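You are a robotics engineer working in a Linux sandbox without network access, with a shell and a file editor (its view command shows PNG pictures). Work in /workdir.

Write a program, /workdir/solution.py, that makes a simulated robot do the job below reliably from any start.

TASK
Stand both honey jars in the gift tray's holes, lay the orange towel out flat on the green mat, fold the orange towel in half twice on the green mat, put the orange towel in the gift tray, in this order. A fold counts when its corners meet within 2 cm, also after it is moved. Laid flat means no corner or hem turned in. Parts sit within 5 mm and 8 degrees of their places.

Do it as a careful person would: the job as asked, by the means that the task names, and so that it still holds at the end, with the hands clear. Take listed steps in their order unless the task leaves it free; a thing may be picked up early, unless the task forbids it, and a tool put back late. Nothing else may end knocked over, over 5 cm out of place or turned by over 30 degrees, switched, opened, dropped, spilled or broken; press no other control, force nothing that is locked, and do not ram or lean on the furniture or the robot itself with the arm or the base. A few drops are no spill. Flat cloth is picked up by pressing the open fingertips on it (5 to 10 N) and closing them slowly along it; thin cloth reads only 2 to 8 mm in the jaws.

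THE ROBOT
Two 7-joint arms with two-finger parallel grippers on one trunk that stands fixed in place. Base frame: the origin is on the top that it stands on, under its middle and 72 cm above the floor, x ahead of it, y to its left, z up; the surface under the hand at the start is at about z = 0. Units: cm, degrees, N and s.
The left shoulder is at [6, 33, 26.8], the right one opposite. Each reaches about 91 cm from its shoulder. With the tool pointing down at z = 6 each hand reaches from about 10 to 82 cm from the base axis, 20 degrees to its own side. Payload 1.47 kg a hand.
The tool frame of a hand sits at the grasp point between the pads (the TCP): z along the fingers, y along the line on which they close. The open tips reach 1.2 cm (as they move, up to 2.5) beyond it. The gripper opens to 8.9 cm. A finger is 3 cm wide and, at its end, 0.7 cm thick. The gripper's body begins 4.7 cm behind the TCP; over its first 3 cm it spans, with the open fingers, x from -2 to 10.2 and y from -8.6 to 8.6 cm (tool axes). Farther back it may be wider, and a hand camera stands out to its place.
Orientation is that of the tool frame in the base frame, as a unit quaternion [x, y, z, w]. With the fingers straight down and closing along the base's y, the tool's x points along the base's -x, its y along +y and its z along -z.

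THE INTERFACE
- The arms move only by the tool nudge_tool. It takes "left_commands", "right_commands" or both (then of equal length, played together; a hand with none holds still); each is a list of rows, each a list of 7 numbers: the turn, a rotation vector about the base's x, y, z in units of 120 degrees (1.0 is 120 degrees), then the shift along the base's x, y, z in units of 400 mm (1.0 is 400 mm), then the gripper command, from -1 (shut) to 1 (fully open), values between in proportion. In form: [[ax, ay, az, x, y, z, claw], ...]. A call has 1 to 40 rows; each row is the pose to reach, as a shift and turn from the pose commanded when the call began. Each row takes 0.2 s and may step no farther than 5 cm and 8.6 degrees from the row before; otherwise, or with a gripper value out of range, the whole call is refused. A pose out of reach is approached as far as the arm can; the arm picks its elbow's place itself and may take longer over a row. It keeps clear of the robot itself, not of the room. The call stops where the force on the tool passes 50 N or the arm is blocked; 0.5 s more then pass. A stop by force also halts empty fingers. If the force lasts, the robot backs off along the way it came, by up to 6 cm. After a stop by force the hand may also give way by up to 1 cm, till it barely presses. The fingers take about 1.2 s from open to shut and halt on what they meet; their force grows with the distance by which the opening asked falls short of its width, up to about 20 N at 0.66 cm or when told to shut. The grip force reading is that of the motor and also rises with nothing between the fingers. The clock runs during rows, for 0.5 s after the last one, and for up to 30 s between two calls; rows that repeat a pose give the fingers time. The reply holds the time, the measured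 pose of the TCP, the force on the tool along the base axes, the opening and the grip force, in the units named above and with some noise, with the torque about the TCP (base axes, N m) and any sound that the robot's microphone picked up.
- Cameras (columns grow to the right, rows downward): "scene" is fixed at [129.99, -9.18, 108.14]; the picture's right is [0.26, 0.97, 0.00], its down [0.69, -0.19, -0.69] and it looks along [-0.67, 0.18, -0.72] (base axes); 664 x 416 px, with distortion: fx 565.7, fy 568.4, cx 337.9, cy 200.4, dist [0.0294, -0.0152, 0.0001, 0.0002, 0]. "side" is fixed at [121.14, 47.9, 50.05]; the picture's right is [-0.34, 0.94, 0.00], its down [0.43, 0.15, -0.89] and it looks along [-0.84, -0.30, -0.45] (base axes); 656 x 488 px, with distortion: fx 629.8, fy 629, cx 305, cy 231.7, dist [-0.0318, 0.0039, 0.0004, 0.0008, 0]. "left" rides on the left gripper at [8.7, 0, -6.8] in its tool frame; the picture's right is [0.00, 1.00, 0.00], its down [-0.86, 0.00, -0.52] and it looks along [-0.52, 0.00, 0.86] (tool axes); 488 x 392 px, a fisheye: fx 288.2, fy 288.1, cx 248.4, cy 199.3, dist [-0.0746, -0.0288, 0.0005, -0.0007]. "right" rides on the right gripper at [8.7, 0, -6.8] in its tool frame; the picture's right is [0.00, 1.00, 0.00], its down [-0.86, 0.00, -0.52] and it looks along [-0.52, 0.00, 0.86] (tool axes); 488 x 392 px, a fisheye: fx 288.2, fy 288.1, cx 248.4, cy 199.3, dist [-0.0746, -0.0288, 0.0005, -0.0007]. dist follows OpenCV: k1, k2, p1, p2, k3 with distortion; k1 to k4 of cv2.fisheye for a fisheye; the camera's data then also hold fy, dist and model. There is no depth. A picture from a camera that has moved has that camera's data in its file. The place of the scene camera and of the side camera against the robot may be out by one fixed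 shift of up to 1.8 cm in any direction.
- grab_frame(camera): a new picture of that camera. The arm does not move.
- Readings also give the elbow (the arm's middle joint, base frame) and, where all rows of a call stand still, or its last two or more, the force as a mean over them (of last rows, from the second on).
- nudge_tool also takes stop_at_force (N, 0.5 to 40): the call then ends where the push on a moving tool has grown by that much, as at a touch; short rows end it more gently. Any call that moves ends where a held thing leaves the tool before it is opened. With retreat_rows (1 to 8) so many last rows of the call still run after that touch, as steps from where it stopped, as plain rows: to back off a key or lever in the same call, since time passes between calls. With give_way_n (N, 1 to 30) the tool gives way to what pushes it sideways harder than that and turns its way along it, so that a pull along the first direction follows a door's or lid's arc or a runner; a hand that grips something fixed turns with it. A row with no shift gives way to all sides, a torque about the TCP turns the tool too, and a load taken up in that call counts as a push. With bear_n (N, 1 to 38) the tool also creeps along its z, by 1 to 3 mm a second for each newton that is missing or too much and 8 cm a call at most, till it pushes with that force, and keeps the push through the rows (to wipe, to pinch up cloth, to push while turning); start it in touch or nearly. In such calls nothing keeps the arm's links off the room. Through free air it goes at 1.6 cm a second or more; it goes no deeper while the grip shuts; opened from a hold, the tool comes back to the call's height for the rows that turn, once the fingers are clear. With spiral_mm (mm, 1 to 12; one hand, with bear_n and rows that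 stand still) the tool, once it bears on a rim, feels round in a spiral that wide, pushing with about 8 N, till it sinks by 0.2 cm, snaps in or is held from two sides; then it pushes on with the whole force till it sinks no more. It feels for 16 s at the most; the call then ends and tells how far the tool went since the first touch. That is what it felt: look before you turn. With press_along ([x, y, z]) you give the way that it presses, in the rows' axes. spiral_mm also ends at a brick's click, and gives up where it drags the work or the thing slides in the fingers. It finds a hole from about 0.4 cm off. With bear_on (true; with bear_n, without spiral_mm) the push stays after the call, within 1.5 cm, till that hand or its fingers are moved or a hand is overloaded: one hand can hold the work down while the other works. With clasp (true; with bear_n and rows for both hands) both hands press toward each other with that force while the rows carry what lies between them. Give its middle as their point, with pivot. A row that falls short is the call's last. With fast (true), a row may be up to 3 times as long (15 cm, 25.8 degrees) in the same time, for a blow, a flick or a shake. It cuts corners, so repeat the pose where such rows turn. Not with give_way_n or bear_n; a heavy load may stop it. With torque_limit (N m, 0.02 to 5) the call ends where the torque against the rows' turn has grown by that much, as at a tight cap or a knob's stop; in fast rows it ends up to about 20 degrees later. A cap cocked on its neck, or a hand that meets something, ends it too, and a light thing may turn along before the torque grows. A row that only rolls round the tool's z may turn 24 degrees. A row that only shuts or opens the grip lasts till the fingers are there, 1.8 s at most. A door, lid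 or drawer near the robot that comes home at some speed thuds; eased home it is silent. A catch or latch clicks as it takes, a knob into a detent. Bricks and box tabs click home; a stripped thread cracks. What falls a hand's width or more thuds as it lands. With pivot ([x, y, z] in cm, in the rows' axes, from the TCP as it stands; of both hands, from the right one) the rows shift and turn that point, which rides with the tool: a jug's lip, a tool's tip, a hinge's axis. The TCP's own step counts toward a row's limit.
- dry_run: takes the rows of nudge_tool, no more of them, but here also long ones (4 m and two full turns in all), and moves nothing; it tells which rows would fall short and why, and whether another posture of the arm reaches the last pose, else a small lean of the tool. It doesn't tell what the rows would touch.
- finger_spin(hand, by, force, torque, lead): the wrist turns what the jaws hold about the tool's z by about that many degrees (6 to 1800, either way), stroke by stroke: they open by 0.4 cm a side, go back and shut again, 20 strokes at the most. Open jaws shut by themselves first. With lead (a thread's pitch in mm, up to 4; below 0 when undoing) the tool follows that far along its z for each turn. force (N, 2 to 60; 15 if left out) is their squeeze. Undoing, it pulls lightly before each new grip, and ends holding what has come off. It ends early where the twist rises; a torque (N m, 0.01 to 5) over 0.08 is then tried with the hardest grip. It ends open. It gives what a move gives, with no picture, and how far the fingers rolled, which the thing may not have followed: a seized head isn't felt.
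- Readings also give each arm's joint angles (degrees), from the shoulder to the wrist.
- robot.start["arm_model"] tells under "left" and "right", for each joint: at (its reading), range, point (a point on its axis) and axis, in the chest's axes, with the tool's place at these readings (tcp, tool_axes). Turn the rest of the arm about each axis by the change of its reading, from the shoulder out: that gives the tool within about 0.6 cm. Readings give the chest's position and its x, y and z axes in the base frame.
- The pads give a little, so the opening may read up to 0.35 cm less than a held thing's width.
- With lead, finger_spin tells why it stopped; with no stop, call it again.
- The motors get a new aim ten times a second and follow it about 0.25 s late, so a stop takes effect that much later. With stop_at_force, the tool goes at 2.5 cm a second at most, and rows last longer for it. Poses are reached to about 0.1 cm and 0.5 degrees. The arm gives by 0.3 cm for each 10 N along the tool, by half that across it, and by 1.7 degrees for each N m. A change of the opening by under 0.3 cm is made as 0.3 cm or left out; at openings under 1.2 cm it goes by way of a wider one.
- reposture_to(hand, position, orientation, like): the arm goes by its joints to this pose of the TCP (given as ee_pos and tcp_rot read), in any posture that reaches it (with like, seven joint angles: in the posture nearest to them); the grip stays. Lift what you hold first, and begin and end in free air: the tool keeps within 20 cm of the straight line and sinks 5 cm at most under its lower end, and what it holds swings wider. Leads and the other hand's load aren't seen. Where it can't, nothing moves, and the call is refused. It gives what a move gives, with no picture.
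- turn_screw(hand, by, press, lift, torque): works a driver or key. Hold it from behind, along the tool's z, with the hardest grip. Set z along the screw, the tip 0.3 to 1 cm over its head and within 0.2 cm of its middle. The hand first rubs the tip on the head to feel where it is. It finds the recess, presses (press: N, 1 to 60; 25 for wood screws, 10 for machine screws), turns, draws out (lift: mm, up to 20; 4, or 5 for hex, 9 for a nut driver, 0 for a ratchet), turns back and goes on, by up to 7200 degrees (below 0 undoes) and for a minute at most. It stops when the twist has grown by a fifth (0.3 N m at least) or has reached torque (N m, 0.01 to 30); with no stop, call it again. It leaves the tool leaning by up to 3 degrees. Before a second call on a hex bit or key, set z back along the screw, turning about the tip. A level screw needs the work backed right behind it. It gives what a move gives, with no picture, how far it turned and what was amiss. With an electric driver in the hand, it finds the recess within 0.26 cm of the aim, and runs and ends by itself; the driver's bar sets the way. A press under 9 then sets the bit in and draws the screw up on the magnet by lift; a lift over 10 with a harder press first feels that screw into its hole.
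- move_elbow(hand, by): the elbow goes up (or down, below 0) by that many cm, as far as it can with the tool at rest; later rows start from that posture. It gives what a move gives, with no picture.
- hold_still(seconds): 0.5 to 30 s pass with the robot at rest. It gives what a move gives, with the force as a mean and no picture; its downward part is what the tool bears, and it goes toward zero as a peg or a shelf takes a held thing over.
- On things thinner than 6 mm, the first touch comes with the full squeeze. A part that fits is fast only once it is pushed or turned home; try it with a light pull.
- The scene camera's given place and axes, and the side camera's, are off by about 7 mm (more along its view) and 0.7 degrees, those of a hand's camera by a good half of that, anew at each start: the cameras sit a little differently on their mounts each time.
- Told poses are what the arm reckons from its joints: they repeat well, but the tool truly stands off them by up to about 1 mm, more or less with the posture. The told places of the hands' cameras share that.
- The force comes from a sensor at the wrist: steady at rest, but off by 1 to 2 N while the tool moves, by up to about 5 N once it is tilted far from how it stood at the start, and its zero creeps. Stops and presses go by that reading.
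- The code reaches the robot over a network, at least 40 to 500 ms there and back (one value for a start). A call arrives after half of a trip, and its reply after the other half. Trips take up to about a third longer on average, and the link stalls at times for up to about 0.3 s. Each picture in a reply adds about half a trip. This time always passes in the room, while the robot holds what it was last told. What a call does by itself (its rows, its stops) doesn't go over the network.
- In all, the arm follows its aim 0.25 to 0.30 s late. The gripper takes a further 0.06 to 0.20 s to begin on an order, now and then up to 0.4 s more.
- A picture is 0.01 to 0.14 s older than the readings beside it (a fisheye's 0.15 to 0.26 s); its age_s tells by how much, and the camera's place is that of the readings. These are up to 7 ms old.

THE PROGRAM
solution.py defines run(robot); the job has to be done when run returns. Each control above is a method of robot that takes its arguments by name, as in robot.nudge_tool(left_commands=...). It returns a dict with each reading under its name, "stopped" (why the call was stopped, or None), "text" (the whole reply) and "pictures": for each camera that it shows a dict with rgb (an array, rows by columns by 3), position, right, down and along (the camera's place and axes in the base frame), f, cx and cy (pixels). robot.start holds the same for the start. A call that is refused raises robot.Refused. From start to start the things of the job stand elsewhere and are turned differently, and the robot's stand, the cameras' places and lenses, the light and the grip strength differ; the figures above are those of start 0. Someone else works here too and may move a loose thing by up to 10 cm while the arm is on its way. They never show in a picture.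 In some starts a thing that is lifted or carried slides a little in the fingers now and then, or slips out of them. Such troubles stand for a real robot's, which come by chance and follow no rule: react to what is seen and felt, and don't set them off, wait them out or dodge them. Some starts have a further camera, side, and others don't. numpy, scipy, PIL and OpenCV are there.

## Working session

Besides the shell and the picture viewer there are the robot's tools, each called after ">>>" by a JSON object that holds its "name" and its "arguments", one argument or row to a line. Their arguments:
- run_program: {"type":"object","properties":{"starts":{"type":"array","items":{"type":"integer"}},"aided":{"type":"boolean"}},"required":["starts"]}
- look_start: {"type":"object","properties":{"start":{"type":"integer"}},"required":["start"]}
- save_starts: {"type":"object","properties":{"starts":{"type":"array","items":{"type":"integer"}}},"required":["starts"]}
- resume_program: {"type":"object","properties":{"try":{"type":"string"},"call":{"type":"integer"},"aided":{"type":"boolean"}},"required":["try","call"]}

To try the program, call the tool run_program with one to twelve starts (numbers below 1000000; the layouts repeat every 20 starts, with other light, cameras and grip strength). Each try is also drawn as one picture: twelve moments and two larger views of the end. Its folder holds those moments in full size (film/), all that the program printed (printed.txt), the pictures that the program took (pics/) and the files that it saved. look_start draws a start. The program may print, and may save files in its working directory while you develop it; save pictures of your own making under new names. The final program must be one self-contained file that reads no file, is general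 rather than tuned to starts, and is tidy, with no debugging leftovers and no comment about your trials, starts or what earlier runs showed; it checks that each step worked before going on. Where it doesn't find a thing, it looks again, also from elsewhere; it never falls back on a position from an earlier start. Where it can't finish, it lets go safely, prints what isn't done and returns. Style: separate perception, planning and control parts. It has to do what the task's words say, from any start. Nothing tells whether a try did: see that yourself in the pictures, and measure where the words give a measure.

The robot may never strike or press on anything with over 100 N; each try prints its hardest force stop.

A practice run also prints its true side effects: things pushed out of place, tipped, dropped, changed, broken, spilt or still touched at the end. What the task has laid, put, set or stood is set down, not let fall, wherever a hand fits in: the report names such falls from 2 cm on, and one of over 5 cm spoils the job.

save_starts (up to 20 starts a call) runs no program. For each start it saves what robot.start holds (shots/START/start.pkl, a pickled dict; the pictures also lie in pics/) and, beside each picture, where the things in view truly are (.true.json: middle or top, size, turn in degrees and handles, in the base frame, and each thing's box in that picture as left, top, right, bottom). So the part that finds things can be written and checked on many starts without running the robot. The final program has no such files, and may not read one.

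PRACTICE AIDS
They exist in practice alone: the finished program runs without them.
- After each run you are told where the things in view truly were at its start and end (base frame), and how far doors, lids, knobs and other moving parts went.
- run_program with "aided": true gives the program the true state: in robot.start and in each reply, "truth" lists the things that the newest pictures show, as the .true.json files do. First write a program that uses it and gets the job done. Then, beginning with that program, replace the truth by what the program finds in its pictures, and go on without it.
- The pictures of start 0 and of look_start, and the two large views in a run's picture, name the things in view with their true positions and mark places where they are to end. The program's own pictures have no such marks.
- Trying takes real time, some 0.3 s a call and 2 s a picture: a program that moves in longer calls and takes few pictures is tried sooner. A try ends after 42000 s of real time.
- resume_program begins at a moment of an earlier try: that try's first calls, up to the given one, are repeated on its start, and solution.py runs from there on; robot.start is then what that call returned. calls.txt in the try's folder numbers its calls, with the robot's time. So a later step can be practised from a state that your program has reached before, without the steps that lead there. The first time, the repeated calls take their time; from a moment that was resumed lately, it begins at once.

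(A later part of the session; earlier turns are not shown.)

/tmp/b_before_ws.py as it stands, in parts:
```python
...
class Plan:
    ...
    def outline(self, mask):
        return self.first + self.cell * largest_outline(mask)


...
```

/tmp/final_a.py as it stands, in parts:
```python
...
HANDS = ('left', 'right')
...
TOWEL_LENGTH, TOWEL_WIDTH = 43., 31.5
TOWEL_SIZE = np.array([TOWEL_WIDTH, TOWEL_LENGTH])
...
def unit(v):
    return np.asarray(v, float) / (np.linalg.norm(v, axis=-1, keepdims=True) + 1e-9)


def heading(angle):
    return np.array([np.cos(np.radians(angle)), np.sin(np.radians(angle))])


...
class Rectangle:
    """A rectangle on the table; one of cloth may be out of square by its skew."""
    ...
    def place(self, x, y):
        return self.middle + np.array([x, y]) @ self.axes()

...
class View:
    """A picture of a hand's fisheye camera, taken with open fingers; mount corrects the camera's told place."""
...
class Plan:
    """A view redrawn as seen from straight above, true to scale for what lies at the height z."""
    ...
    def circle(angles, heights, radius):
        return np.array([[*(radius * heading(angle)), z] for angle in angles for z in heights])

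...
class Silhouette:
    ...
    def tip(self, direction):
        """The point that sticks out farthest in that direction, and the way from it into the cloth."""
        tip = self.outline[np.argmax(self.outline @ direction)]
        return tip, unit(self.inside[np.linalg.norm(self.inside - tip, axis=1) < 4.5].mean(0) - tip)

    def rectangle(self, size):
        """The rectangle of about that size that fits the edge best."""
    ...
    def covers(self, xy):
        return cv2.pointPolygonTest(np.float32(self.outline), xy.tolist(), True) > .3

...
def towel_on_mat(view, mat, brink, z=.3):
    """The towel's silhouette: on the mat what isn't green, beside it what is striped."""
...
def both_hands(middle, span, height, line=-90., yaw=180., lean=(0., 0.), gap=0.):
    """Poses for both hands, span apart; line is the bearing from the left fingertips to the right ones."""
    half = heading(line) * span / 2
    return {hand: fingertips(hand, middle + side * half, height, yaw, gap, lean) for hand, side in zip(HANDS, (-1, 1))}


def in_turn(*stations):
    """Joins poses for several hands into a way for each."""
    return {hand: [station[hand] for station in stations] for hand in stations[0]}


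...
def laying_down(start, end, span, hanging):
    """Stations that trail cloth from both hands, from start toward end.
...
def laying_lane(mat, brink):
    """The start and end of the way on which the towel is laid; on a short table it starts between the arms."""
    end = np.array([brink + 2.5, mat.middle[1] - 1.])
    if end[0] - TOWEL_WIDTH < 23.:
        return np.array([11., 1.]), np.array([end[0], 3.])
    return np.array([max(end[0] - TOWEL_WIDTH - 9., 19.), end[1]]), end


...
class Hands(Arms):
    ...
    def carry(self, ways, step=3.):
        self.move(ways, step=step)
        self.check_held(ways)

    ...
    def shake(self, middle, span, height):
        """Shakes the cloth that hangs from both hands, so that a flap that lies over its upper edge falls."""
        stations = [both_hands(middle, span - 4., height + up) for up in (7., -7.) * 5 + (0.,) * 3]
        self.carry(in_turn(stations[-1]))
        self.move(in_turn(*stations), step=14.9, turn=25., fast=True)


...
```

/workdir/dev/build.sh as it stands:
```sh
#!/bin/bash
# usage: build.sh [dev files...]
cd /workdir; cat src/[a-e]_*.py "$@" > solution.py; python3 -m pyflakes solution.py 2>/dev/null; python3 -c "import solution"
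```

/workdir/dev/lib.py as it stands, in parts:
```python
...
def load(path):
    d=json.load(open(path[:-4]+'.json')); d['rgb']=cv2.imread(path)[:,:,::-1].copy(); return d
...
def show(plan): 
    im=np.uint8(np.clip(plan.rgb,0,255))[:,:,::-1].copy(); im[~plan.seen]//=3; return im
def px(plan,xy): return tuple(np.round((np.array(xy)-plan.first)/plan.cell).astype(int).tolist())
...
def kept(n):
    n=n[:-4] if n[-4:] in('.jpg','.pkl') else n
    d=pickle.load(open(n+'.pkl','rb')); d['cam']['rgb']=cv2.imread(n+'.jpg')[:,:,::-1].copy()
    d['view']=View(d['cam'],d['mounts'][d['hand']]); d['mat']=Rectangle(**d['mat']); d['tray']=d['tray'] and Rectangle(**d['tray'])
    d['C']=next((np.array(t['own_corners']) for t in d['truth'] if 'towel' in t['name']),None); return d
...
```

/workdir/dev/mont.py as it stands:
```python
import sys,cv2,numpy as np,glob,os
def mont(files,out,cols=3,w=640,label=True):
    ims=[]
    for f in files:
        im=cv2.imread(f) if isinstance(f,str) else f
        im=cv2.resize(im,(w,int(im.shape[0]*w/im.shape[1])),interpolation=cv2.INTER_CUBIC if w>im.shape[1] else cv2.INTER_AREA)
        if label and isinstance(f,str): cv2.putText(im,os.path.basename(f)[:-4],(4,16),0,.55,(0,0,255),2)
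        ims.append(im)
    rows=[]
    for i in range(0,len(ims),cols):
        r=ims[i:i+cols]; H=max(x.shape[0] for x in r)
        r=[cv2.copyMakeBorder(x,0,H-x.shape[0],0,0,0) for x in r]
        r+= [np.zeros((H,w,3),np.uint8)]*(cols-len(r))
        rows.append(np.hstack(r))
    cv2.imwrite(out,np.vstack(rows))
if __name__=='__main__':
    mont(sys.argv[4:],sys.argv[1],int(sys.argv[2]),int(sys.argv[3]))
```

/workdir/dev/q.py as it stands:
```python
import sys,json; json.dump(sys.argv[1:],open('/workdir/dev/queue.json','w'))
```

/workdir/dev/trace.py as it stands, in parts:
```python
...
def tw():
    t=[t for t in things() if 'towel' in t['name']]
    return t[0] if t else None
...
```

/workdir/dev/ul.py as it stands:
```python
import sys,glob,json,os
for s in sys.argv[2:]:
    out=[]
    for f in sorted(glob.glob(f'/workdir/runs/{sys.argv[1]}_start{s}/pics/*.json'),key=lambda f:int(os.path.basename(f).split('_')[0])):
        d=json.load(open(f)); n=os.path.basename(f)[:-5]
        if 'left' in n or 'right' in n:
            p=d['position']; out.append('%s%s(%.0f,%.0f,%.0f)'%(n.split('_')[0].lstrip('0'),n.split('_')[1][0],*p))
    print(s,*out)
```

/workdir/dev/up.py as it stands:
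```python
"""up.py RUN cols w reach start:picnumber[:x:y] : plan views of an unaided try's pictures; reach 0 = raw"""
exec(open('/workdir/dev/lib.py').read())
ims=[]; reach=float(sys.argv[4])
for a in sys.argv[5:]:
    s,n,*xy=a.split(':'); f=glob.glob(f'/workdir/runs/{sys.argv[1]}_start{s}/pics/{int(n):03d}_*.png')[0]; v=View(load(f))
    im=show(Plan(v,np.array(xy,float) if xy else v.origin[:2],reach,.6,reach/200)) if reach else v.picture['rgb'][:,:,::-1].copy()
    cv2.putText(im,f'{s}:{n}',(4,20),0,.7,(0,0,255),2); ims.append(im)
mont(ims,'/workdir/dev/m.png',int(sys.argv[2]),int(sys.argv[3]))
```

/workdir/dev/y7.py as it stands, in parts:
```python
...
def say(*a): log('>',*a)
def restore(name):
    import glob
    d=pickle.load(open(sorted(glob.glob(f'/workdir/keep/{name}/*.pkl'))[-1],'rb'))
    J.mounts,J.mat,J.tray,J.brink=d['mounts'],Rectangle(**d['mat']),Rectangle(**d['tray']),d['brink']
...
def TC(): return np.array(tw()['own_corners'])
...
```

```bash
cd /workdir && python3 dev/up.py 156 5 330 0 516:137 516:151 516:185 516:305 516:446 516:460 516:512 516:568 516:614 516:725 516:958 516:972 516:1037 516:1050 516:1059 516:1125 516:1180 516:1159 516:1165 516:1110; cat runs/156_start516/printed.txt; python3 dev/ul.py 156 507 511 514 | tr ' ' '\n' | grep -E '^5..$|l\(.*,4[26]\)' | tr '\n' ' '
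```

```text
Starting the towel anew, because the corners of the folds do not meet
Starting the towel anew, because the fingers are empty
Starting the towel anew, because the towel did not open out
Starting the towel anew, because the towel is out of shape
Starting the towel anew, because the towel is not where it should be
Starting the towel anew, because the hands do not hold a long hem
Starting the towel anew, because stopped in row 7 (right hand): the held thing left the tool; the commanded pose is now the measured one
Starting the towel anew, because the fingers are empty
Starting the towel anew, because the towel did not open out
Not done, because the towel is not where it should be: lay the towel flat, fold it twice and put it in the tray
507 5l(40,12,46) 8l(32,9,42) 11l(32,16,46) 137l(29,6,42) 246l(29,6,42) 259l(27,15,46) 264l(28,14,46) 308l(29,6,42) 321l(27,15,46) 323l(28,15,46) 331l(28,15,46) 367l(29,6,42) 379l(27,15,46) 381l(27,15,46) 397l(27,15,46) 410l(27,15,46) 481l(29,6,42) 492l(27,15,46) 494l(27,14,46) 527l(29,6,42) 538l(27,15,46) 540l(27,13,46) 549l(27,13,46) 554l(27,13,46) 647l(29,6,42) 658l(27,15,46) 660l(27,14,46) 668l(27,14,46) 734l(29,6,42) 746l(27,15,46) 751l(27,15,46) 782l(29,6,42) 794l(27,15,46) 799l(28,14,46) 807l(28,14,46) 815l(28,14,46) 823l(28,14,46) 829l(28,14,46) 511 5l(40,12,46) 8l(35,8,42) 11l(35,15,46) 137l(44,17,42) 246l(44,18,42) 258l(38,14,46) 264l(39,15,46) 279l(39,15,46) 285l(39,16,46) 293l(39,16,46) 299l(39,16,46) 301l(39,16,46) 514 5l(40,12,46) 8l(36,8,42) 11l(36,16,46) 203l(44,18,42) 262l(44,18,42) 275l(39,15,46) 281l(39,15,46) 287l(39,15,46) 289l(39,15,46) 
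```

View /workdir/dev/m.png

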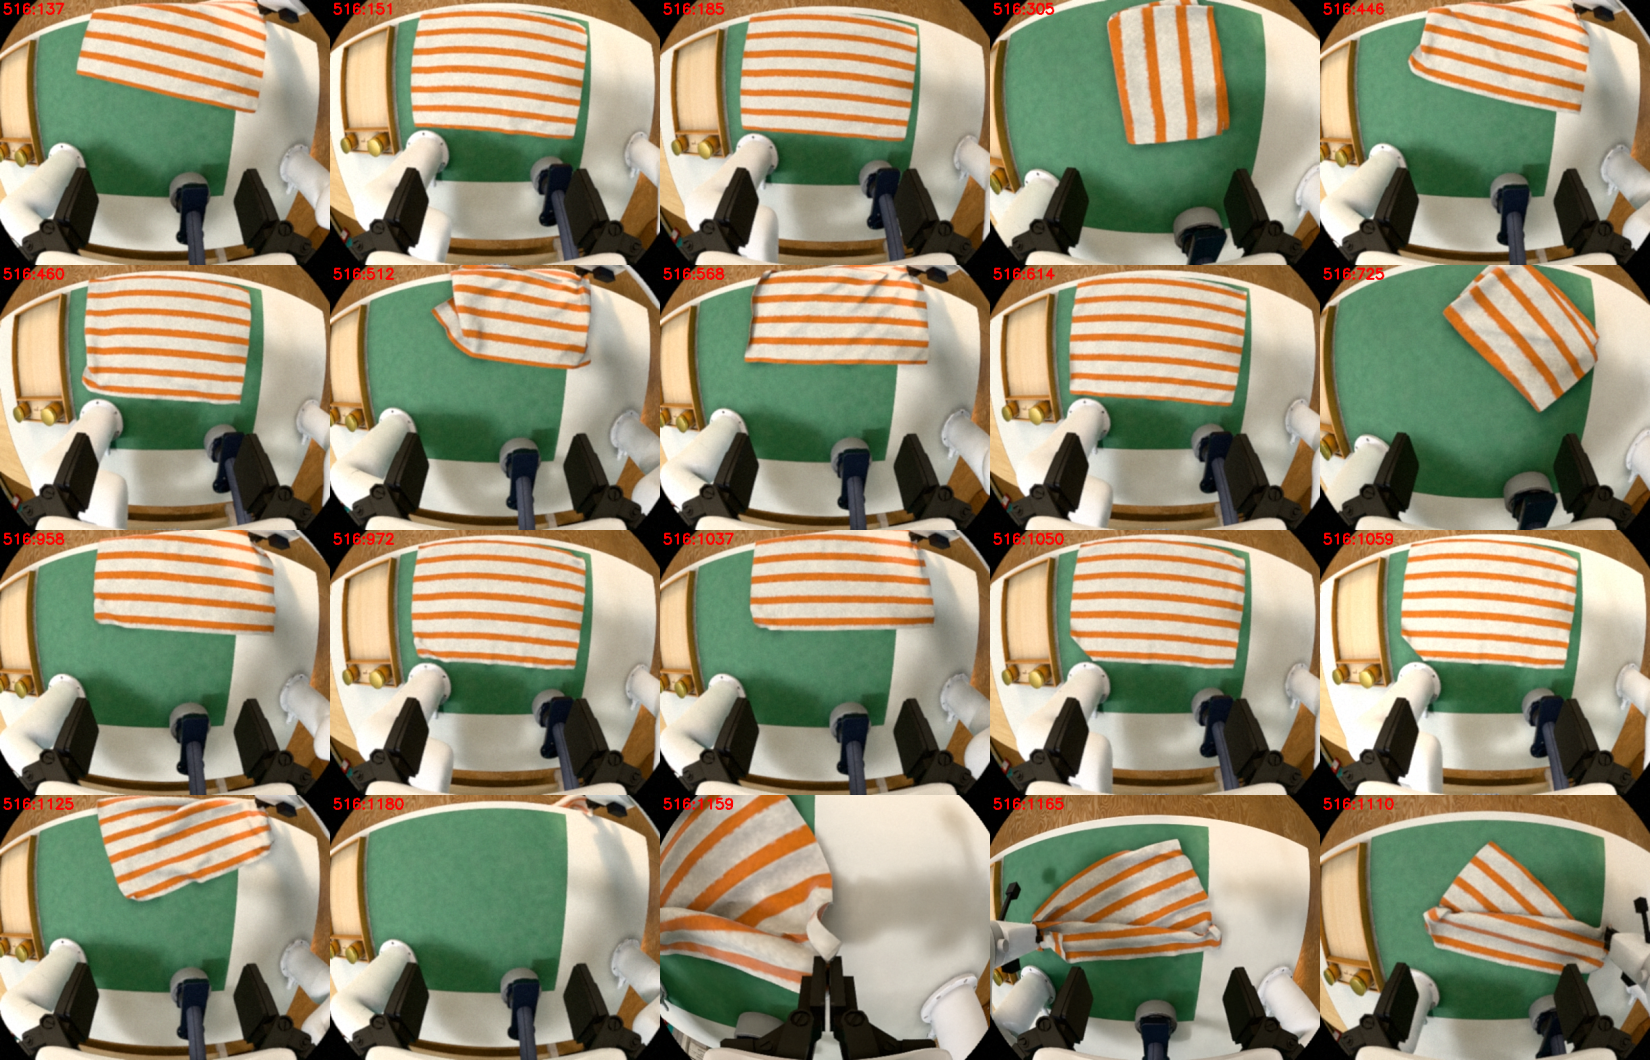

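```bash
cd /workdir && python3 dev/up.py 156 6 270 17 516:234 516:255 516:272 516:282 516:294 516:305 516:660 516:679 516:694 516:704 516:714 516:725
```

```text
(no output)
```

View /workdir/dev/m.png

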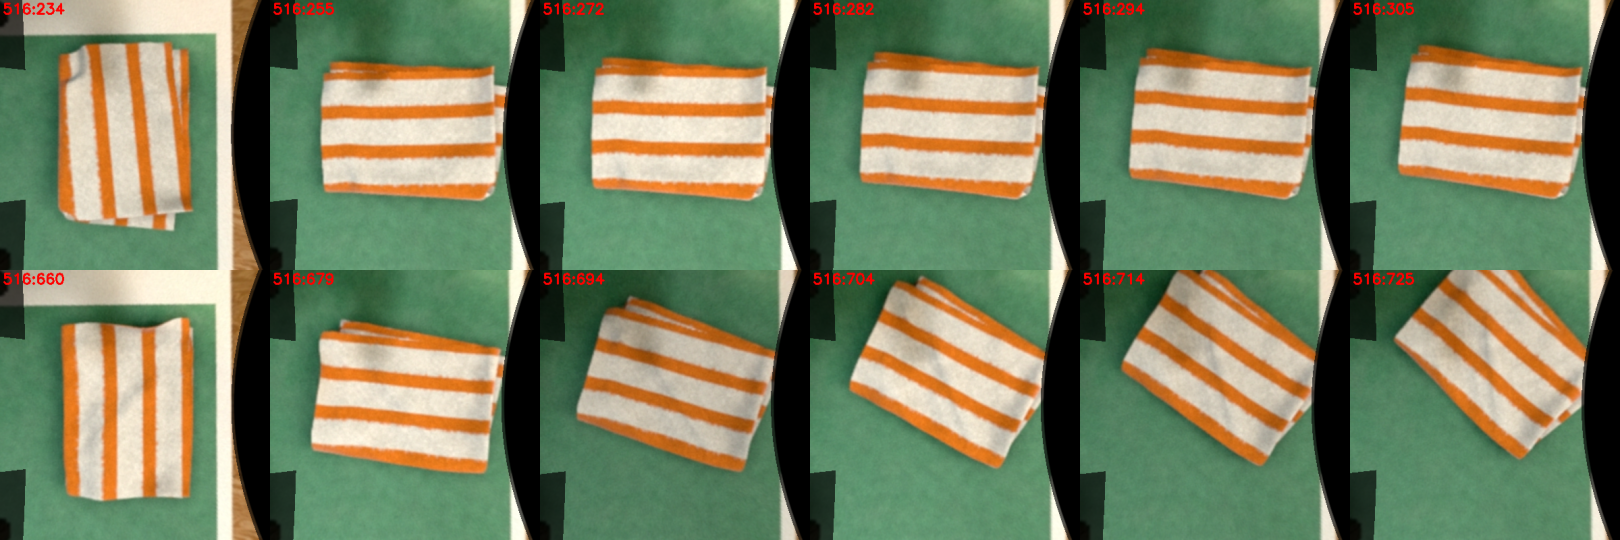

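```bash
cd /workdir && python3 dev/up.py 156 5 330 0 507:137 507:246 507:264 507:308 507:331 507:367 507:379 507:481 507:494 507:527 507:554 507:647 507:668 507:734 507:751 507:782 507:829 511:137 514:203 514:262
```

```text
(no output)
```

View /workdir/dev/m.png

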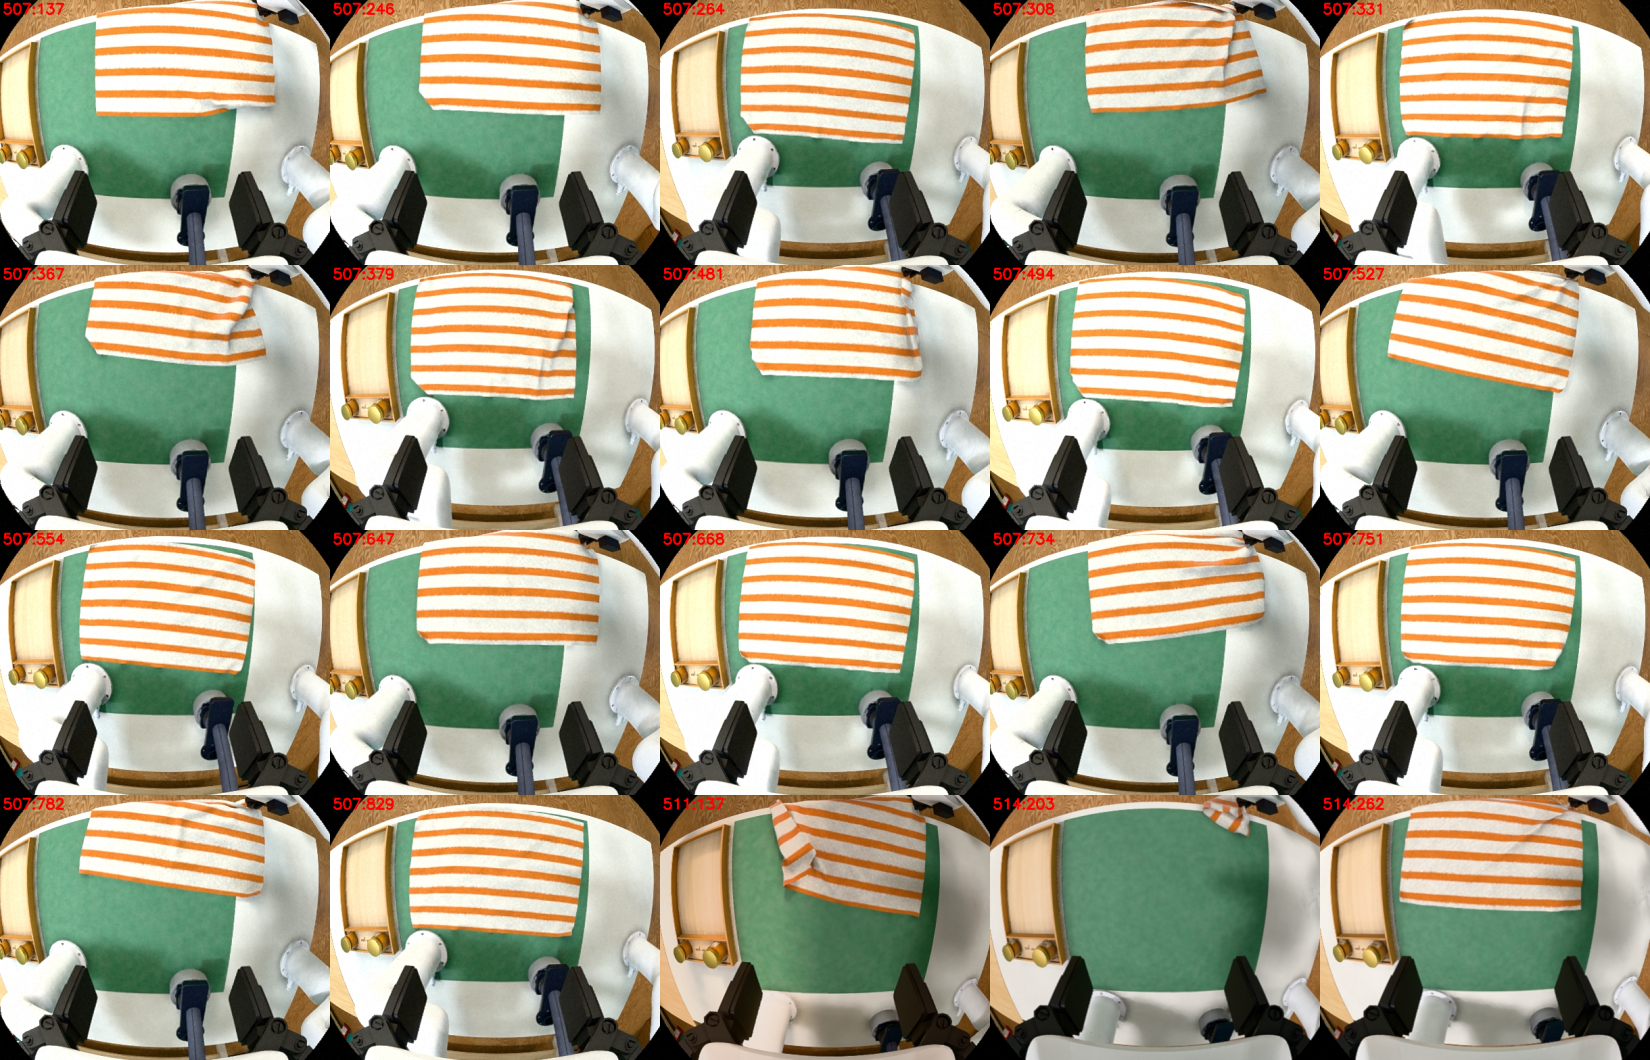

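```bash
cd /workdir && python3 dev/ul.py 156 507 | tr ' ' '\n' | grep -E '\(31,(-1|23),36' | tr '\n' ' '; cat > dev/t50.py <<'EOF'
exec(open('/workdir/dev/lib.py').read())
mat=Rectangle(np.array([20,15.5]),0.,np.array([46.,51.])); ims=[]
for s in (507,516):
  for f in sorted(glob.glob(f'/workdir/runs/156_start{s}/pics/*_right.png')):
    p=json.load(open(f[:-4]+'.json'))['position']
    if np.abs(np.array(p)-[31,-1,36]).max()>.8: continue
    v=View(load(f)); P=Plan(v,np.array([24,-7.]),10,.3,.05); im=show(P)
    S=towel_on_mat(v,mat,45.); tip,_=S.tip(heading(210.))
    cv2.polylines(im,[np.array([px(P,q) for q in S.outline])],True,(255,0,0)); cv2.circle(im,px(P,tip),5,(0,0,255),-1)
    cv2.putText(im,f'{s}:'+os.path.basename(f)[:4],(4,20),0,.7,(0,0,255),2); ims.append(im)
mont(ims,'/workdir/dev/m.png',6,260)
v=View(load('/workdir/runs/156_start507/pics/137_left.png')); c=towel_on_mat(v,mat,45.); seen=c.rectangle(TOWEL_SIZE); print(seen)
sheet=replace(seen,middle=seen.place((TOWEL_WIDTH-seen.size[0])/2,0.),size=TOWEL_SIZE); print([c.covers(sheet.place(*s)) for s in ((-6,17),(-12.5,-14),(-10.5,-14))],c.outline[:,0].min())
EOF
python3 dev/t50.py
```

```text
270l(31,23,36) 279r(31,-1,36) 291r(31,-1,36) 341l(31,23,36) 349r(31,-1,36) 501l(31,23,36) 509r(31,-1,36) 675l(31,23,36) 683r(31,-1,36) 757l(31,23,36) 765r(31,-1,36) Rectangle(middle=array([35.55,  1.46]), turn=np.float64(0.24112640891559525), size=array([31.5, 43. ]), skew=np.float64(0.6061678322827876))
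[True, False, True] 19.349999999999998
```

View /workdir/dev/m.png

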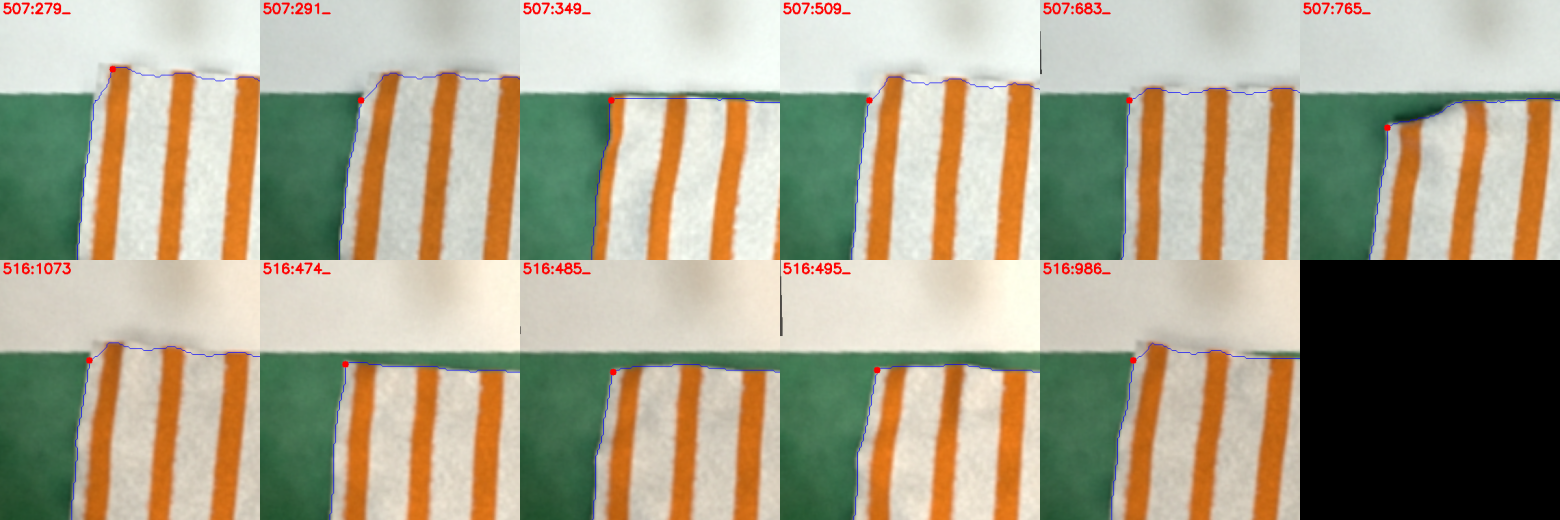

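```bash
cd /workdir; for r in 139 141 144 146; do python3 dev/dg.py $r | grep -o -E "(E )*S[0-9]+ FLIP[^ ]+ (i )*(\[[^]]*\]|!![a-z_]+:[^@]*)|(E )*!!take_near_hem[^@]*" ; done; grep -h " spread R" runs/14[69]_*/log.txt | cut -c1-70 | head -30
```

```text
!!take_near_hem:the fingers are empty
S37 FLIP37(.32/.36) [FLAT f0.4 m0.3,0.1,0.3,0.2]
S34 FLIP34(.25/.17) !!spread:the towel did not open out
S37 FLIP37(.20/.32) [FLAT f0.5 m0.1,0.4,0.7,0.7]
 723.0  spread R([38.8  9. ] 0.3 [31.4 43.4] 0.6) l[31.8,9.2,37.4] w8.
 502.0  spread R([40.8  4.7] -0.5 [31.5 43.5] 0.7) l[33.7,4.8,37.4] w8
 597.8  spread R([34.3 13.9] -0.2 [31.2 43.1] 1.2) l[27.4,14.0,37.4] w
 760.3  spread R([39.3 14.4] 1.1 [31.1 43.2] 1.6) l[32.2,14.6,37.3] w8
 586.1  spread R([27.2 14.3] -4.6 [31.3 43.6] 0.9) l[20.3,14.5,37.4] w
 541.7  spread R([27.4 14.2] -4.1 [31.5 43.5] 0.3) l[20.3,14.2,37.4] w
 702.2  spread R([27.5 14. ] -4.5 [31.5 43.3] 1.0) l[20.5,14.3,37.4] w
 573.5  spread R([27.2 14.2] -4.9 [31.3 43.3] 0.4) l[20.2,14.2,37.4] w
 710.0  spread R([27.5 14.3] -3.9 [30.8 43.3] 0.9) l[19.8,14.4,37.4] w
 458.1  spread R([40.7  8.7] 0.0 [31.5 43.5] 0.4) l[33.8,8.6,37.4] w8.
 409.1  spread R([39.2  9.4] -0.1 [31.4 43.4] 0.5) l[32.1,9.6,37.5] w8
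 356.6  spread R([40.8  4.4] -0.1 [31.5 43.5] 0.6) l[33.8,4.5,37.4] w8
 799.9  spread R([40.6  4.8] -0.4 [31.3 43.5] 0.8) l[33.7,4.8,37.4] w8
 386.6  spread R([41.   4.5] 0.3 [31.7 43.6] 0.4) l[34.0,4.4,37.4] w8.
 473.6  spread R([41.   4.7] 0.7 [31.5 43.5] 0.2) l[34.0,4.7,37.4] w8.
1118.3  spread R([40.9  4.3] -0.3 [31.6 43.5] 0.3) l[34.0,4.5,37.5] w8
 376.8  spread R([27.4 14.1] -4.5 [31.4 43.5] 0.4) l[20.4,14.1,37.4] w
 366.2  spread R([34.4 14.4] 0.3 [31.6 43.5] 0.2) l[27.4,14.6,37.4] w8
 873.3  spread R([34.2 14.4] -0.2 [31.6 43.3] 0.6) l[27.2,14.4,37.3] w
 528.9  spread R([39.1 13.5] -1.2 [31.4 43.1] 1.1) l[32.0,13.8,37.4] w
 901.2  spread R([39.1  9.1] 0.4 [31.4 43.5] 0.6) l[32.2,9.1,37.4] w8.
 336.0  spread R([39.  14.5] 0.5 [31.4 43.4] 0.4) l[32.1,14.8,37.4] w8
 540.5  spread R([27.5 13.6] -5.6 [31.5 43.3] 0.2) l[20.5,13.6,37.4] w
1044.4  spread R([27.5 14. ] -4.7 [31.4 43.3] 0.4) l[20.6,14.0,37.5] w
 435.5  spread R([39.2  9.6] 0.3 [31.5 43.6] 0.4) l[32.1,9.8,37.4] w8.
```

```bash
cd /workdir && for r in 139 141 144 146; do S=$(ls -d runs/${r}_* | sed 's/.*start//' | awk '$1%20==7||$1%20==16||$1%20==17'); [ -n "$S" ] && python3 dev/dg.py $r $S | sed -E 's/the towel //g; s/the corners of the/c/g'; done
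```

```text
207 tr S47 S37 !!spread:does not lie flat@366 
    S44 S35 FOLD FOLD FOLD_TWICE PACK
216 tr S47 S36 !!spread:does not lie flat@308 
    S47 S39 !!spread:does not lie flat@507 
    S45 S41 !!spread:is not where it should be@649 
    tr S39 tr S43 S37 !!spread:does not lie flat@954 
    S47 S42 !!take_long_hem:the hands do not hold a long hem@1088 
    S43 S28 !!take_long_hem:the hands do not hold a long hem@1188 
    tr tr E E E 
    E E S46 S38 !!spread:does not lie flat@1594 
    S47 S35 !!spread:does not lie flat@1802 
    E E S46 S26 !!take_long_hem:the hands do not hold a long hem@1989 
    S41 S35 !!spread:is not where it should be@2093
217 E tr S46 S36 FOLD FOLD FOLD_TWICE PACK
227 !!take_jar:the jar is not in the fingers@110 tr S44 S35 i i FOLD !!fold:does not come up evenly@773 
    tr tr S47 S38 !!spread:does not lie flat@1068 
    S42 S38 !!spread:does not lie flat@1247 
    tr S42 S38 i i !!spread:does not lie flat@1533
236 E E E 
    S45 S42 !!take_long_hem:the hands do not hold a long hem@383 
    tr tr S47 S37 !!spread:does not lie flat@622 
    S46 S36 i FOLD FOLD FOLD_TWICE PACK
237 tr S45 S35 !!spread:does not lie flat@349 
    tr S45 !!take_long_hem:the fingers are empty@545 
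    tr S41 !!take_long_hem:the fingers are empty@676 
    tr S42 E S34 i i !!spread:does not lie flat@985 
    S47 S39 i !!spread:does not lie flat@1193 
    S47 S35 i i !!spread:does not lie flat@1477
247 tr S47 S40 i FOLD FOLD FOLD_TWICE PACK
256 tr S47 S35 FOLD FOLD FOLD_TWICE PACK
257 tr S47 S38 !!spread:did not open out@287 
    tr S42 S30 !!take_long_hem:the hands do not hold a long hem@446 
    S47 S35 i i i !!spread:does not lie flat@692 
    S47 E S35 i i FOLD !!lift_middle:does not come up evenly@1106 
    tr tr S47 S36 !!spread:did not open out@1354 
    tr S40 S36 !!spread:is not where it should be@1500
287 !!take_jar:the jar is not in the fingers@97 tr tr S47 S37 [FLAT f1.0 m0.8,0.3,1.1,1.2]@428 S34 FLIP34(.25/.17) !!spread:did not open out@510 
    tr S46 S38 !!spread:is not where it should be@657
296 tr S46 S42 !!take_long_hem:the hands do not hold a long hem@259 
    S42 S41 !!spread:is not where it should be@357 
    tr S47 S39 i i [FLAT f0.6 m0.1,0.3,0.9,0.6]@569 FOLD FOLD FOLD_TWICE PACK
297 !!take_jar:the jar is not in the fingers@97 !!move_jar:(left hand): the held thing left the tool@163 tr S47 S40 i i [FLAT f0.5 m0.3,0.1,1.2,0.5]@524 FOLD FOLD FOLD_TWICE PACK
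307 tr E S47 S42 !!take_long_hem:the hands do not hold a long hem@326 
    S46 S36 !!smooth_corners:is out of shape@476 
    S47 S36 i [FLAT f0.9 m1.1,0.3,1.5,0.2]@683 FOLD !!fold:c fold do not meet@843
316 !!seat_jar:the jar did not go into the hole@72 tr S47 S38 !!spread:did not open out@347 
    tr S47 S38 i [FLAT f0.8 m0.3,0.3,1.1,0.9]@555 FOLD FOLD FOLD_TWICE PACK
317 tr E E S46 S38 !!spread:did not open out@335 
    tr tr S44 S37 i [NF 31x43 f1.4 m1.9,0.4,1.1,0.3]@594 S37 FLIP37(.20/.32) [FLAT f0.5 m0.1,0.4,0.7,0.7]@710 FOLD !!lift_middle:does not come up evenly@829 !!free_hands:efused: row 1 steps farther than a row can@857
```

```bash
cd /workdir && cat > dev/t51.py <<'EOF'
import glob,json,re,numpy as np
rows=[]
for f in sorted(glob.glob('/workdir/runs/1[34][0-9]_start*/log.txt')):
    if int(f.split('/')[3][:3])<138: continue
    DD=[json.loads(l) for l in open(f.replace('log.txt','data.jsonl'))]; s=int(f.split('start')[1].split('/')[0]); n=0
    L=[l.split() for l in open(f)]; L=[w for w in L if len(w)>1]
    for i,w in enumerate(L):
        if w[1]=='stripes':
            n+=1; t=float(w[0]); end=next((float(x[0]) for x in L[i+1:] if x[1] in('note','END','take_near_hem')),1e9)
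            R=[d for d in DD if d['tag']=='rect' and t<d['t']<end and d['size'][1]>40]
            if len(R)>1: rows.append((s%20 in(7,16,17),n>1,'L' if float(w[2])>0 else 'R',R[1]['miss'],R[-1]['miss'],f.split('/')[3]))
for tight in (0,1):
  for later in (0,1):
    for h in 'LR':
        r=[x for x in rows if x[:3]==(tight,later,h)]
        print('tight' if tight else 'roomy','later' if later else 'first',h,len(r),'nearR bad first/last',sum(x[3][0]>.9 for x in r),sum(x[4][0]>.9 for x in r),'nearL',sum(x[3][3]>.9 for x in r),sum(x[4][3]>.9 for x in r),'farR',sum(x[3][1]>.9 for x in r),sum(x[4][1]>.9 for x in r))
EOF
python3 dev/t51.py; python3 dev/ul.py 156 507 | tr ' ' '\n' | grep -E '\(34,.*,36' | tr '\n' ' '
```

```text
roomy first L 5 nearR bad first/last 0 0 nearL 0 0 farR 0 0
roomy first R 44 nearR bad first/last 2 1 nearL 4 2 farR 4 2
roomy later L 19 nearR bad first/last 2 1 nearL 11 6 farR 4 4
roomy later R 23 nearR bad first/last 7 2 nearL 4 2 farR 4 0
tight first L 1 nearR bad first/last 0 0 nearL 0 0 farR 0 0
tight first R 15 nearR bad first/last 0 0 nearL 7 6 farR 3 2
tight later L 10 nearR bad first/last 4 5 nearL 6 5 farR 3 1
tight later R 13 nearR bad first/last 6 5 nearL 3 4 farR 4 3
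119r(34,-1,36) 228r(34,-1,36) 465l(34,16,36) 631l(34,15,36) 719l(34,15,36) 
```

```bash
cd /workdir && cat > dev/t52.py <<'EOF'
exec(open('/workdir/dev/lib.py').read())
ims=[]
for f in sorted(glob.glob('/workdir/runs/1[34][0-9]_start*/log.txt')):
    if int(f.split('/')[3][:3])<138: continue
    DD=[json.loads(l) for l in open(f.replace('log.txt','data.jsonl'))]; s=int(f.split('start')[1].split('/')[0]); n=0
    if s%20 not in(7,16,17): continue
    L=[l.split() for l in open(f)]; L=[w for w in L if len(w)>1]
    for i,w in enumerate(L):
        if w[1]=='stripes':
            n+=1; t=float(w[0]); end=next((float(x[0]) for x in L[i+1:] if x[1] in('note','END','take_near_hem')),1e9)
            R=[d for d in DD if d['tag']=='rect' and t<d['t']<end and d['size'][1]>40]
            if len(R)>1 and n==1:
                K=[d for d in DD if d['tag']=='carry' and d['t']<R[0]['t']][-2]
                C=np.array(K['C']) if K['C'] else np.zeros((4,3)); lo=C[np.argsort(C[:,2])[:2]]; lo=lo[np.argsort(-lo[:,1])]
                print(s,'%.1f'%R[1]['miss'][3],K['tips']['left'],'span %.0f'%(K['tips']['left'][1]-K['tips']['right'][1]),lo.ravel())
                if R[1]['miss'][3]>.9:
                    pair=[]
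                    for d,c in ((R[0],(22,22)),(R[1],(17,32))):
                        im=show(Plan(kept(d['pic'])['view'],np.array(c,float),9,.3,.07)); cv2.putText(im,str(s),(4,20),0,.7,(0,0,255),2); pair.append(im)
                    ims.append(np.vstack(pair))
mont(ims,'/workdir/dev/m.png',7,200)
EOF
python3 dev/t52.py
```

```text
196 0.4 [11.03, 18.34, 32.83] span 35 [  7.5  20.9   7.1   4.7 -19.4   6.9]
197 0.8 [10.99, 19.1, 32.82] span 36 [  9.7  21.4   3.8   7.4 -20.2   6.6]
207 4.4 [10.92, 19.3, 32.88] span 37 [ 13.5  20.   11.6   5.6 -18.9   7.3]
216 2.4 [10.94, 18.96, 32.85] span 36 [ 10.1  18.6   9.5   7.3 -17.5   6.1]
217 0.7 [10.98, 18.99, 32.84] span 36 [  8.5  23.3  11.    7.9 -17.    6. ]
227 1.1 [11.01, 18.69, 32.88] span 35 [  4.3  19.2  13.2   3.7 -14.6   6.3]
237 3.0 [10.97, 18.22, 32.88] span 35 [  8.4   5.6  16.7   8.4 -17.8   9.8]
247 0.5 [10.99, 21.03, 32.97] span 40 [  9.3  21.6   6.3   6.  -20.4   6. ]
256 0.5 [11.02, 18.64, 32.91] span 35 [  6.1  23.5   8.1   8.6 -18.3   2.6]
267 0.5 [10.94, 21.03, 32.97] span 40 [ 10.1  21.3   6.4   7.3 -20.7   6.3]
276 0.4 [11.05, 20.2, 32.95] span 38 [  9.   20.5   5.6   6.4 -21.2   6. ]
277 3.9 [11.02, 19.03, 32.96] span 36 [ 12.1  19.   11.6   9.5 -19.3   6.5]
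287 1.2 [11.05, 19.5, 32.93] span 37 [  5.2  20.8   8.    5.8 -20.4   7.9]
297 0.5 [10.95, 20.79, 32.99] span 40 [  8.9  21.6   7.3   8.3 -20.    7.1]
327 0.6 [10.92, 20.12, 32.88] span 38 [  9.8  22.7   9.4   7.7 -18.7   6. ]
336 6.6 [11.0, 19.83, 32.87] span 38 [  9.4  16.5  11.8   8.  -18.5   5.9]
```

View /workdir/dev/m.png

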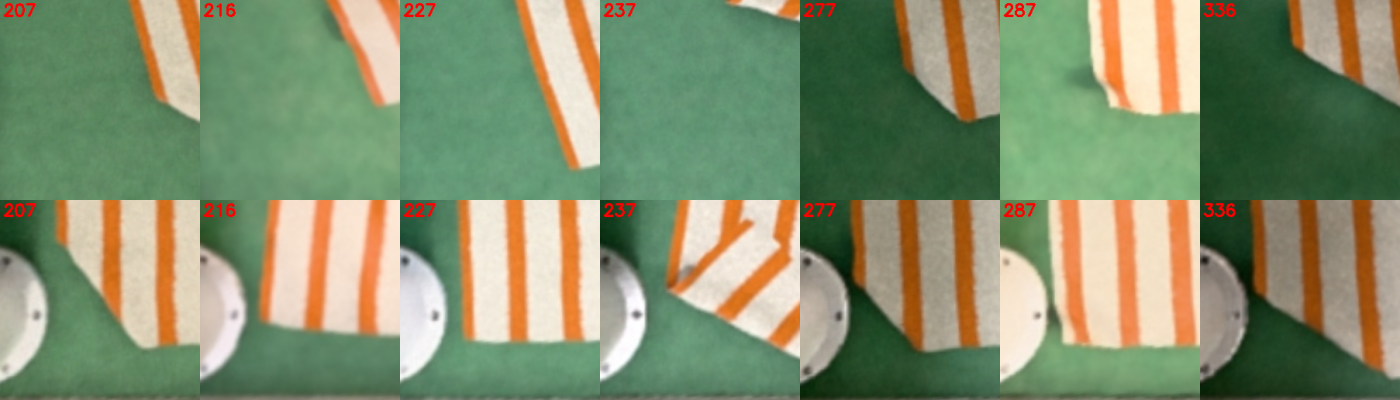

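```bash
cd /workdir && for d in runs/149_start336 runs/*_start277 runs/139_start207; do t=$(grep -m1 " take_long_hem " $d/log.txt); echo $d $t; awk -v t=$(echo $t | cut -d' ' -f1) '$2>t-6 && $2<t+6' $d/calls.txt; done
cat >> dev/y7.py <<'EOF'
def relay(run,span,wait=2,path=None,step=2.5,shake=False):
    restore('%s_start%d'%(run,S))
    for h in HANDS: H.aim[h][6]=0.
    if shake: H.shake(np.array([30.,J.mat.middle[1]-1.]),span,38.)
    start,end=laying_lane(J.mat,J.brink); along=unit(end-start); L=np.linalg.norm(end-start)
    first,*st=laying_down(start,end,span,30.5)
    if path: st=[both_hands(end-min(r,L)*along,span,z) for z,r in path]
    H.carry(in_turn(*[first]*wait)); C0=TC(); lo=np.argsort(C0[:,2])[:2]; lo=lo[np.argsort(-C0[lo,1])]
    H.carry(in_turn(*st),step=step); C=TC()
    say(wait,path,step,'hang',C0[lo].ravel(),'laid',C[lo].ravel(),'hem %.1f'%np.linalg.norm(C[lo[0]]-C[lo[1]]),'open',tw()['lies_open'])
ARC=[(30.,99),(19.,16.),(15.,11.5),(8.,5.2),(.8,0.)]
EOF
dev/build.sh dev/trace.py dev/y7.py
```

```text
runs/149_start336 255.8 take_long_hem 37.77
97 251.0 s nudge_tool
98 252.0 s nudge_tool
99 255.8 s nudge_tool
100 258.4 s nudge_tool
runs/145_start277 296.3 take_long_hem 36.09
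104 290.9 s nudge_tool
105 296.3 s nudge_tool
106 299.0 s nudge_tool
runs/147_start277 319.0 take_long_hem 35.17
109 313.9 s nudge_tool
110 319.0 s nudge_tool
111 319.4 s grab_frame
112 321.3 s hold_still
runs/139_start207 270.7 take_long_hem 36.55
94 265.1 s nudge_tool
95 270.7 s nudge_tool
96 273.3 s nudge_tool
```

```bash
cd /workdir && python3 dev/q.py "relay('149',37.8)" "relay('149',37.8,14)" "relay('149',37.8,2,ARC)" "relay('149',37.8,14,ARC)"
```

```text
(no output)
```

>>> {"name": "resume_program", "arguments": {
  "try": "149_start336",
  "call": 99,
  "aided": true
}}

```text
start 336: the program ran to its end; ended at 265 s after 3 calls; force stops 0; side effects: gift towel is still touched; picture: runs/157_start336/film.png
truly, at the start (base frame, cm): little honey jar middle [20.8, 20.2, 3.8], turned 124.0 degrees; little honey jar middle [23.8, 37.1, 3.8], turned 96.0 degrees; orange towel middle [29.5, -17.0, 2.1], its own corners [[18.7, -26.2, 0.6], [20.3, -17.8, 0.1], [41.4, -11.7, 0.7], [25.3, -21.1, 5.6]], 20% lying open; green mat top [20.0, 15.5, 0.0], turned 90.0 degrees; gift tray top [27.4, 53.0, 0.5], turned 90.0 degrees; gift tray middle [24.0, 53.0, 1.8], turned 90.0 degrees
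truly, at the end (base frame, cm): little honey jar middle [9.8, 59.9, 4.3], turned -114.0 degrees; little honey jar middle [9.8, 46.0, 4.3], turned 156.0 degrees; orange towel middle [35.9, 2.3, 0.5], its own corners [[47.9, 22.0, 1.2], [27.0, 16.3, 0.1], [19.3, -17.4, 0.1], [47.6, -16.5, 0.1]], 75% lying open; green mat top [20.0, 15.5, 0.0], turned 90.0 degrees; gift tray top [27.5, 53.0, 0.5], turned 90.0 degrees; gift tray middle [24.0, 53.0, 1.8], turned 90.0 degrees; hive feeder middle [17.0, 28.2, -26.3], turned 90.0 degrees; entrance slide middle [22.2, 39.5, -29.1], turned 90.0 degrees; crown board middle [17.9, -20.5, -29.8], turned 90.0 degrees
```

>>> {"name": "resume_program", "arguments": {
  "try": "149_start336",
  "call": 99,
  "aided": true
}}

```text
start 336: the program ran to its end; ended at 267 s after 3 calls; force stops 0; side effects: gift towel is still touched; picture: runs/158_start336/film.png
truly, at the start (base frame, cm): little honey jar middle [20.8, 20.2, 3.8], turned 124.0 degrees; little honey jar middle [23.8, 37.1, 3.8], turned 96.0 degrees; orange towel middle [29.5, -17.0, 2.1], its own corners [[18.7, -26.2, 0.6], [20.3, -17.8, 0.1], [41.4, -11.7, 0.7], [25.3, -21.1, 5.6]], 20% lying open; green mat top [20.0, 15.5, 0.0], turned 90.0 degrees; gift tray top [27.4, 53.0, 0.5], turned 90.0 degrees; gift tray middle [24.0, 53.0, 1.8], turned 90.0 degrees
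truly, at the end (base frame, cm): little honey jar middle [9.8, 59.9, 4.3], turned -114.0 degrees; little honey jar middle [9.8, 46.0, 4.3], turned 156.0 degrees; orange towel middle [35.8, 2.3, 0.5], its own corners [[47.8, 21.9, 1.2], [25.8, 18.2, 0.1], [19.2, -17.5, 0.1], [47.6, -16.6, 0.2]], 75% lying open; green mat top [20.0, 15.5, 0.0], turned 90.0 degrees; gift tray top [27.5, 53.0, 0.5], turned 90.0 degrees; gift tray middle [24.0, 53.0, 1.8], turned 90.0 degrees; hive feeder middle [17.0, 28.2, -26.3], turned 90.0 degrees; entrance slide middle [22.2, 39.5, -29.1], turned 90.0 degrees; crown board middle [17.9, -20.5, -29.8], turned 90.0 degrees
```

>>> {"name": "resume_program", "arguments": {
  "try": "149_start336",
  "call": 99,
  "aided": true
}}

```text
start 336: the program ran to its end; ended at 264 s after 3 calls; force stops 0; side effects: gift towel is still touched; picture: runs/159_start336/film.png
truly, at the start (base frame, cm): little honey jar middle [20.8, 20.2, 3.8], turned 124.0 degrees; little honey jar middle [23.8, 37.1, 3.8], turned 96.0 degrees; orange towel middle [29.5, -17.0, 2.1], its own corners [[18.7, -26.2, 0.6], [20.3, -17.8, 0.1], [41.4, -11.7, 0.7], [25.3, -21.1, 5.6]], 20% lying open; green mat top [20.0, 15.5, 0.0], turned 90.0 degrees; gift tray top [27.4, 53.0, 0.5], turned 90.0 degrees; gift tray middle [24.0, 53.0, 1.8], turned 90.0 degrees
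truly, at the end (base frame, cm): little honey jar middle [9.8, 59.9, 4.3], turned -114.0 degrees; little honey jar middle [9.8, 46.0, 4.3], turned 156.0 degrees; orange towel middle [35.8, 2.2, 0.5], its own corners [[47.8, 21.9, 1.3], [25.5, 16.5, 0.1], [19.2, -17.5, 0.1], [47.6, -16.6, 0.2]], 74% lying open; green mat top [20.0, 15.5, 0.0], turned 90.0 degrees; gift tray top [27.5, 53.0, 0.5], turned 90.0 degrees; gift tray middle [24.0, 53.0, 1.8], turned 90.0 degrees; hive feeder middle [17.0, 28.2, -26.3], turned 90.0 degrees; entrance slide middle [22.2, 39.5, -29.1], turned 90.0 degrees
```

>>> {"name": "resume_program", "arguments": {
  "try": "149_start336",
  "call": 99,
  "aided": true
}}

```text
start 336: the program ran to its end; ended at 267 s after 3 calls; force stops 0; side effects: gift towel is still touched; picture: runs/160_start336/film.png
truly, at the start (base frame, cm): little honey jar middle [20.8, 20.2, 3.8], turned 124.0 degrees; little honey jar middle [23.8, 37.1, 3.8], turned 96.0 degrees; orange towel middle [29.5, -17.0, 2.1], its own corners [[18.7, -26.2, 0.6], [20.3, -17.8, 0.1], [41.4, -11.7, 0.7], [25.3, -21.1, 5.6]], 20% lying open; green mat top [20.0, 15.5, 0.0], turned 90.0 degrees; gift tray top [27.4, 53.0, 0.5], turned 90.0 degrees; gift tray middle [24.0, 53.0, 1.8], turned 90.0 degrees
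truly, at the end (base frame, cm): little honey jar middle [9.8, 59.9, 4.3], turned -114.0 degrees; little honey jar middle [9.8, 46.0, 4.3], turned 156.0 degrees; orange towel middle [35.8, 2.2, 0.5], its own corners [[47.8, 21.9, 1.2], [25.5, 16.2, 0.1], [19.2, -17.5, 0.1], [47.6, -16.6, 0.1]], 74% lying open; green mat top [20.0, 15.5, 0.0], turned 90.0 degrees; gift tray top [27.5, 53.0, 0.5], turned 90.0 degrees; gift tray middle [24.0, 53.0, 1.8], turned 90.0 degrees; hive feeder middle [17.0, 28.2, -26.3], turned 90.0 degrees; entrance slide middle [22.2, 39.5, -29.1], turned 90.0 degrees; crown board middle [17.9, -20.5, -29.8], turned 90.0 degrees
```

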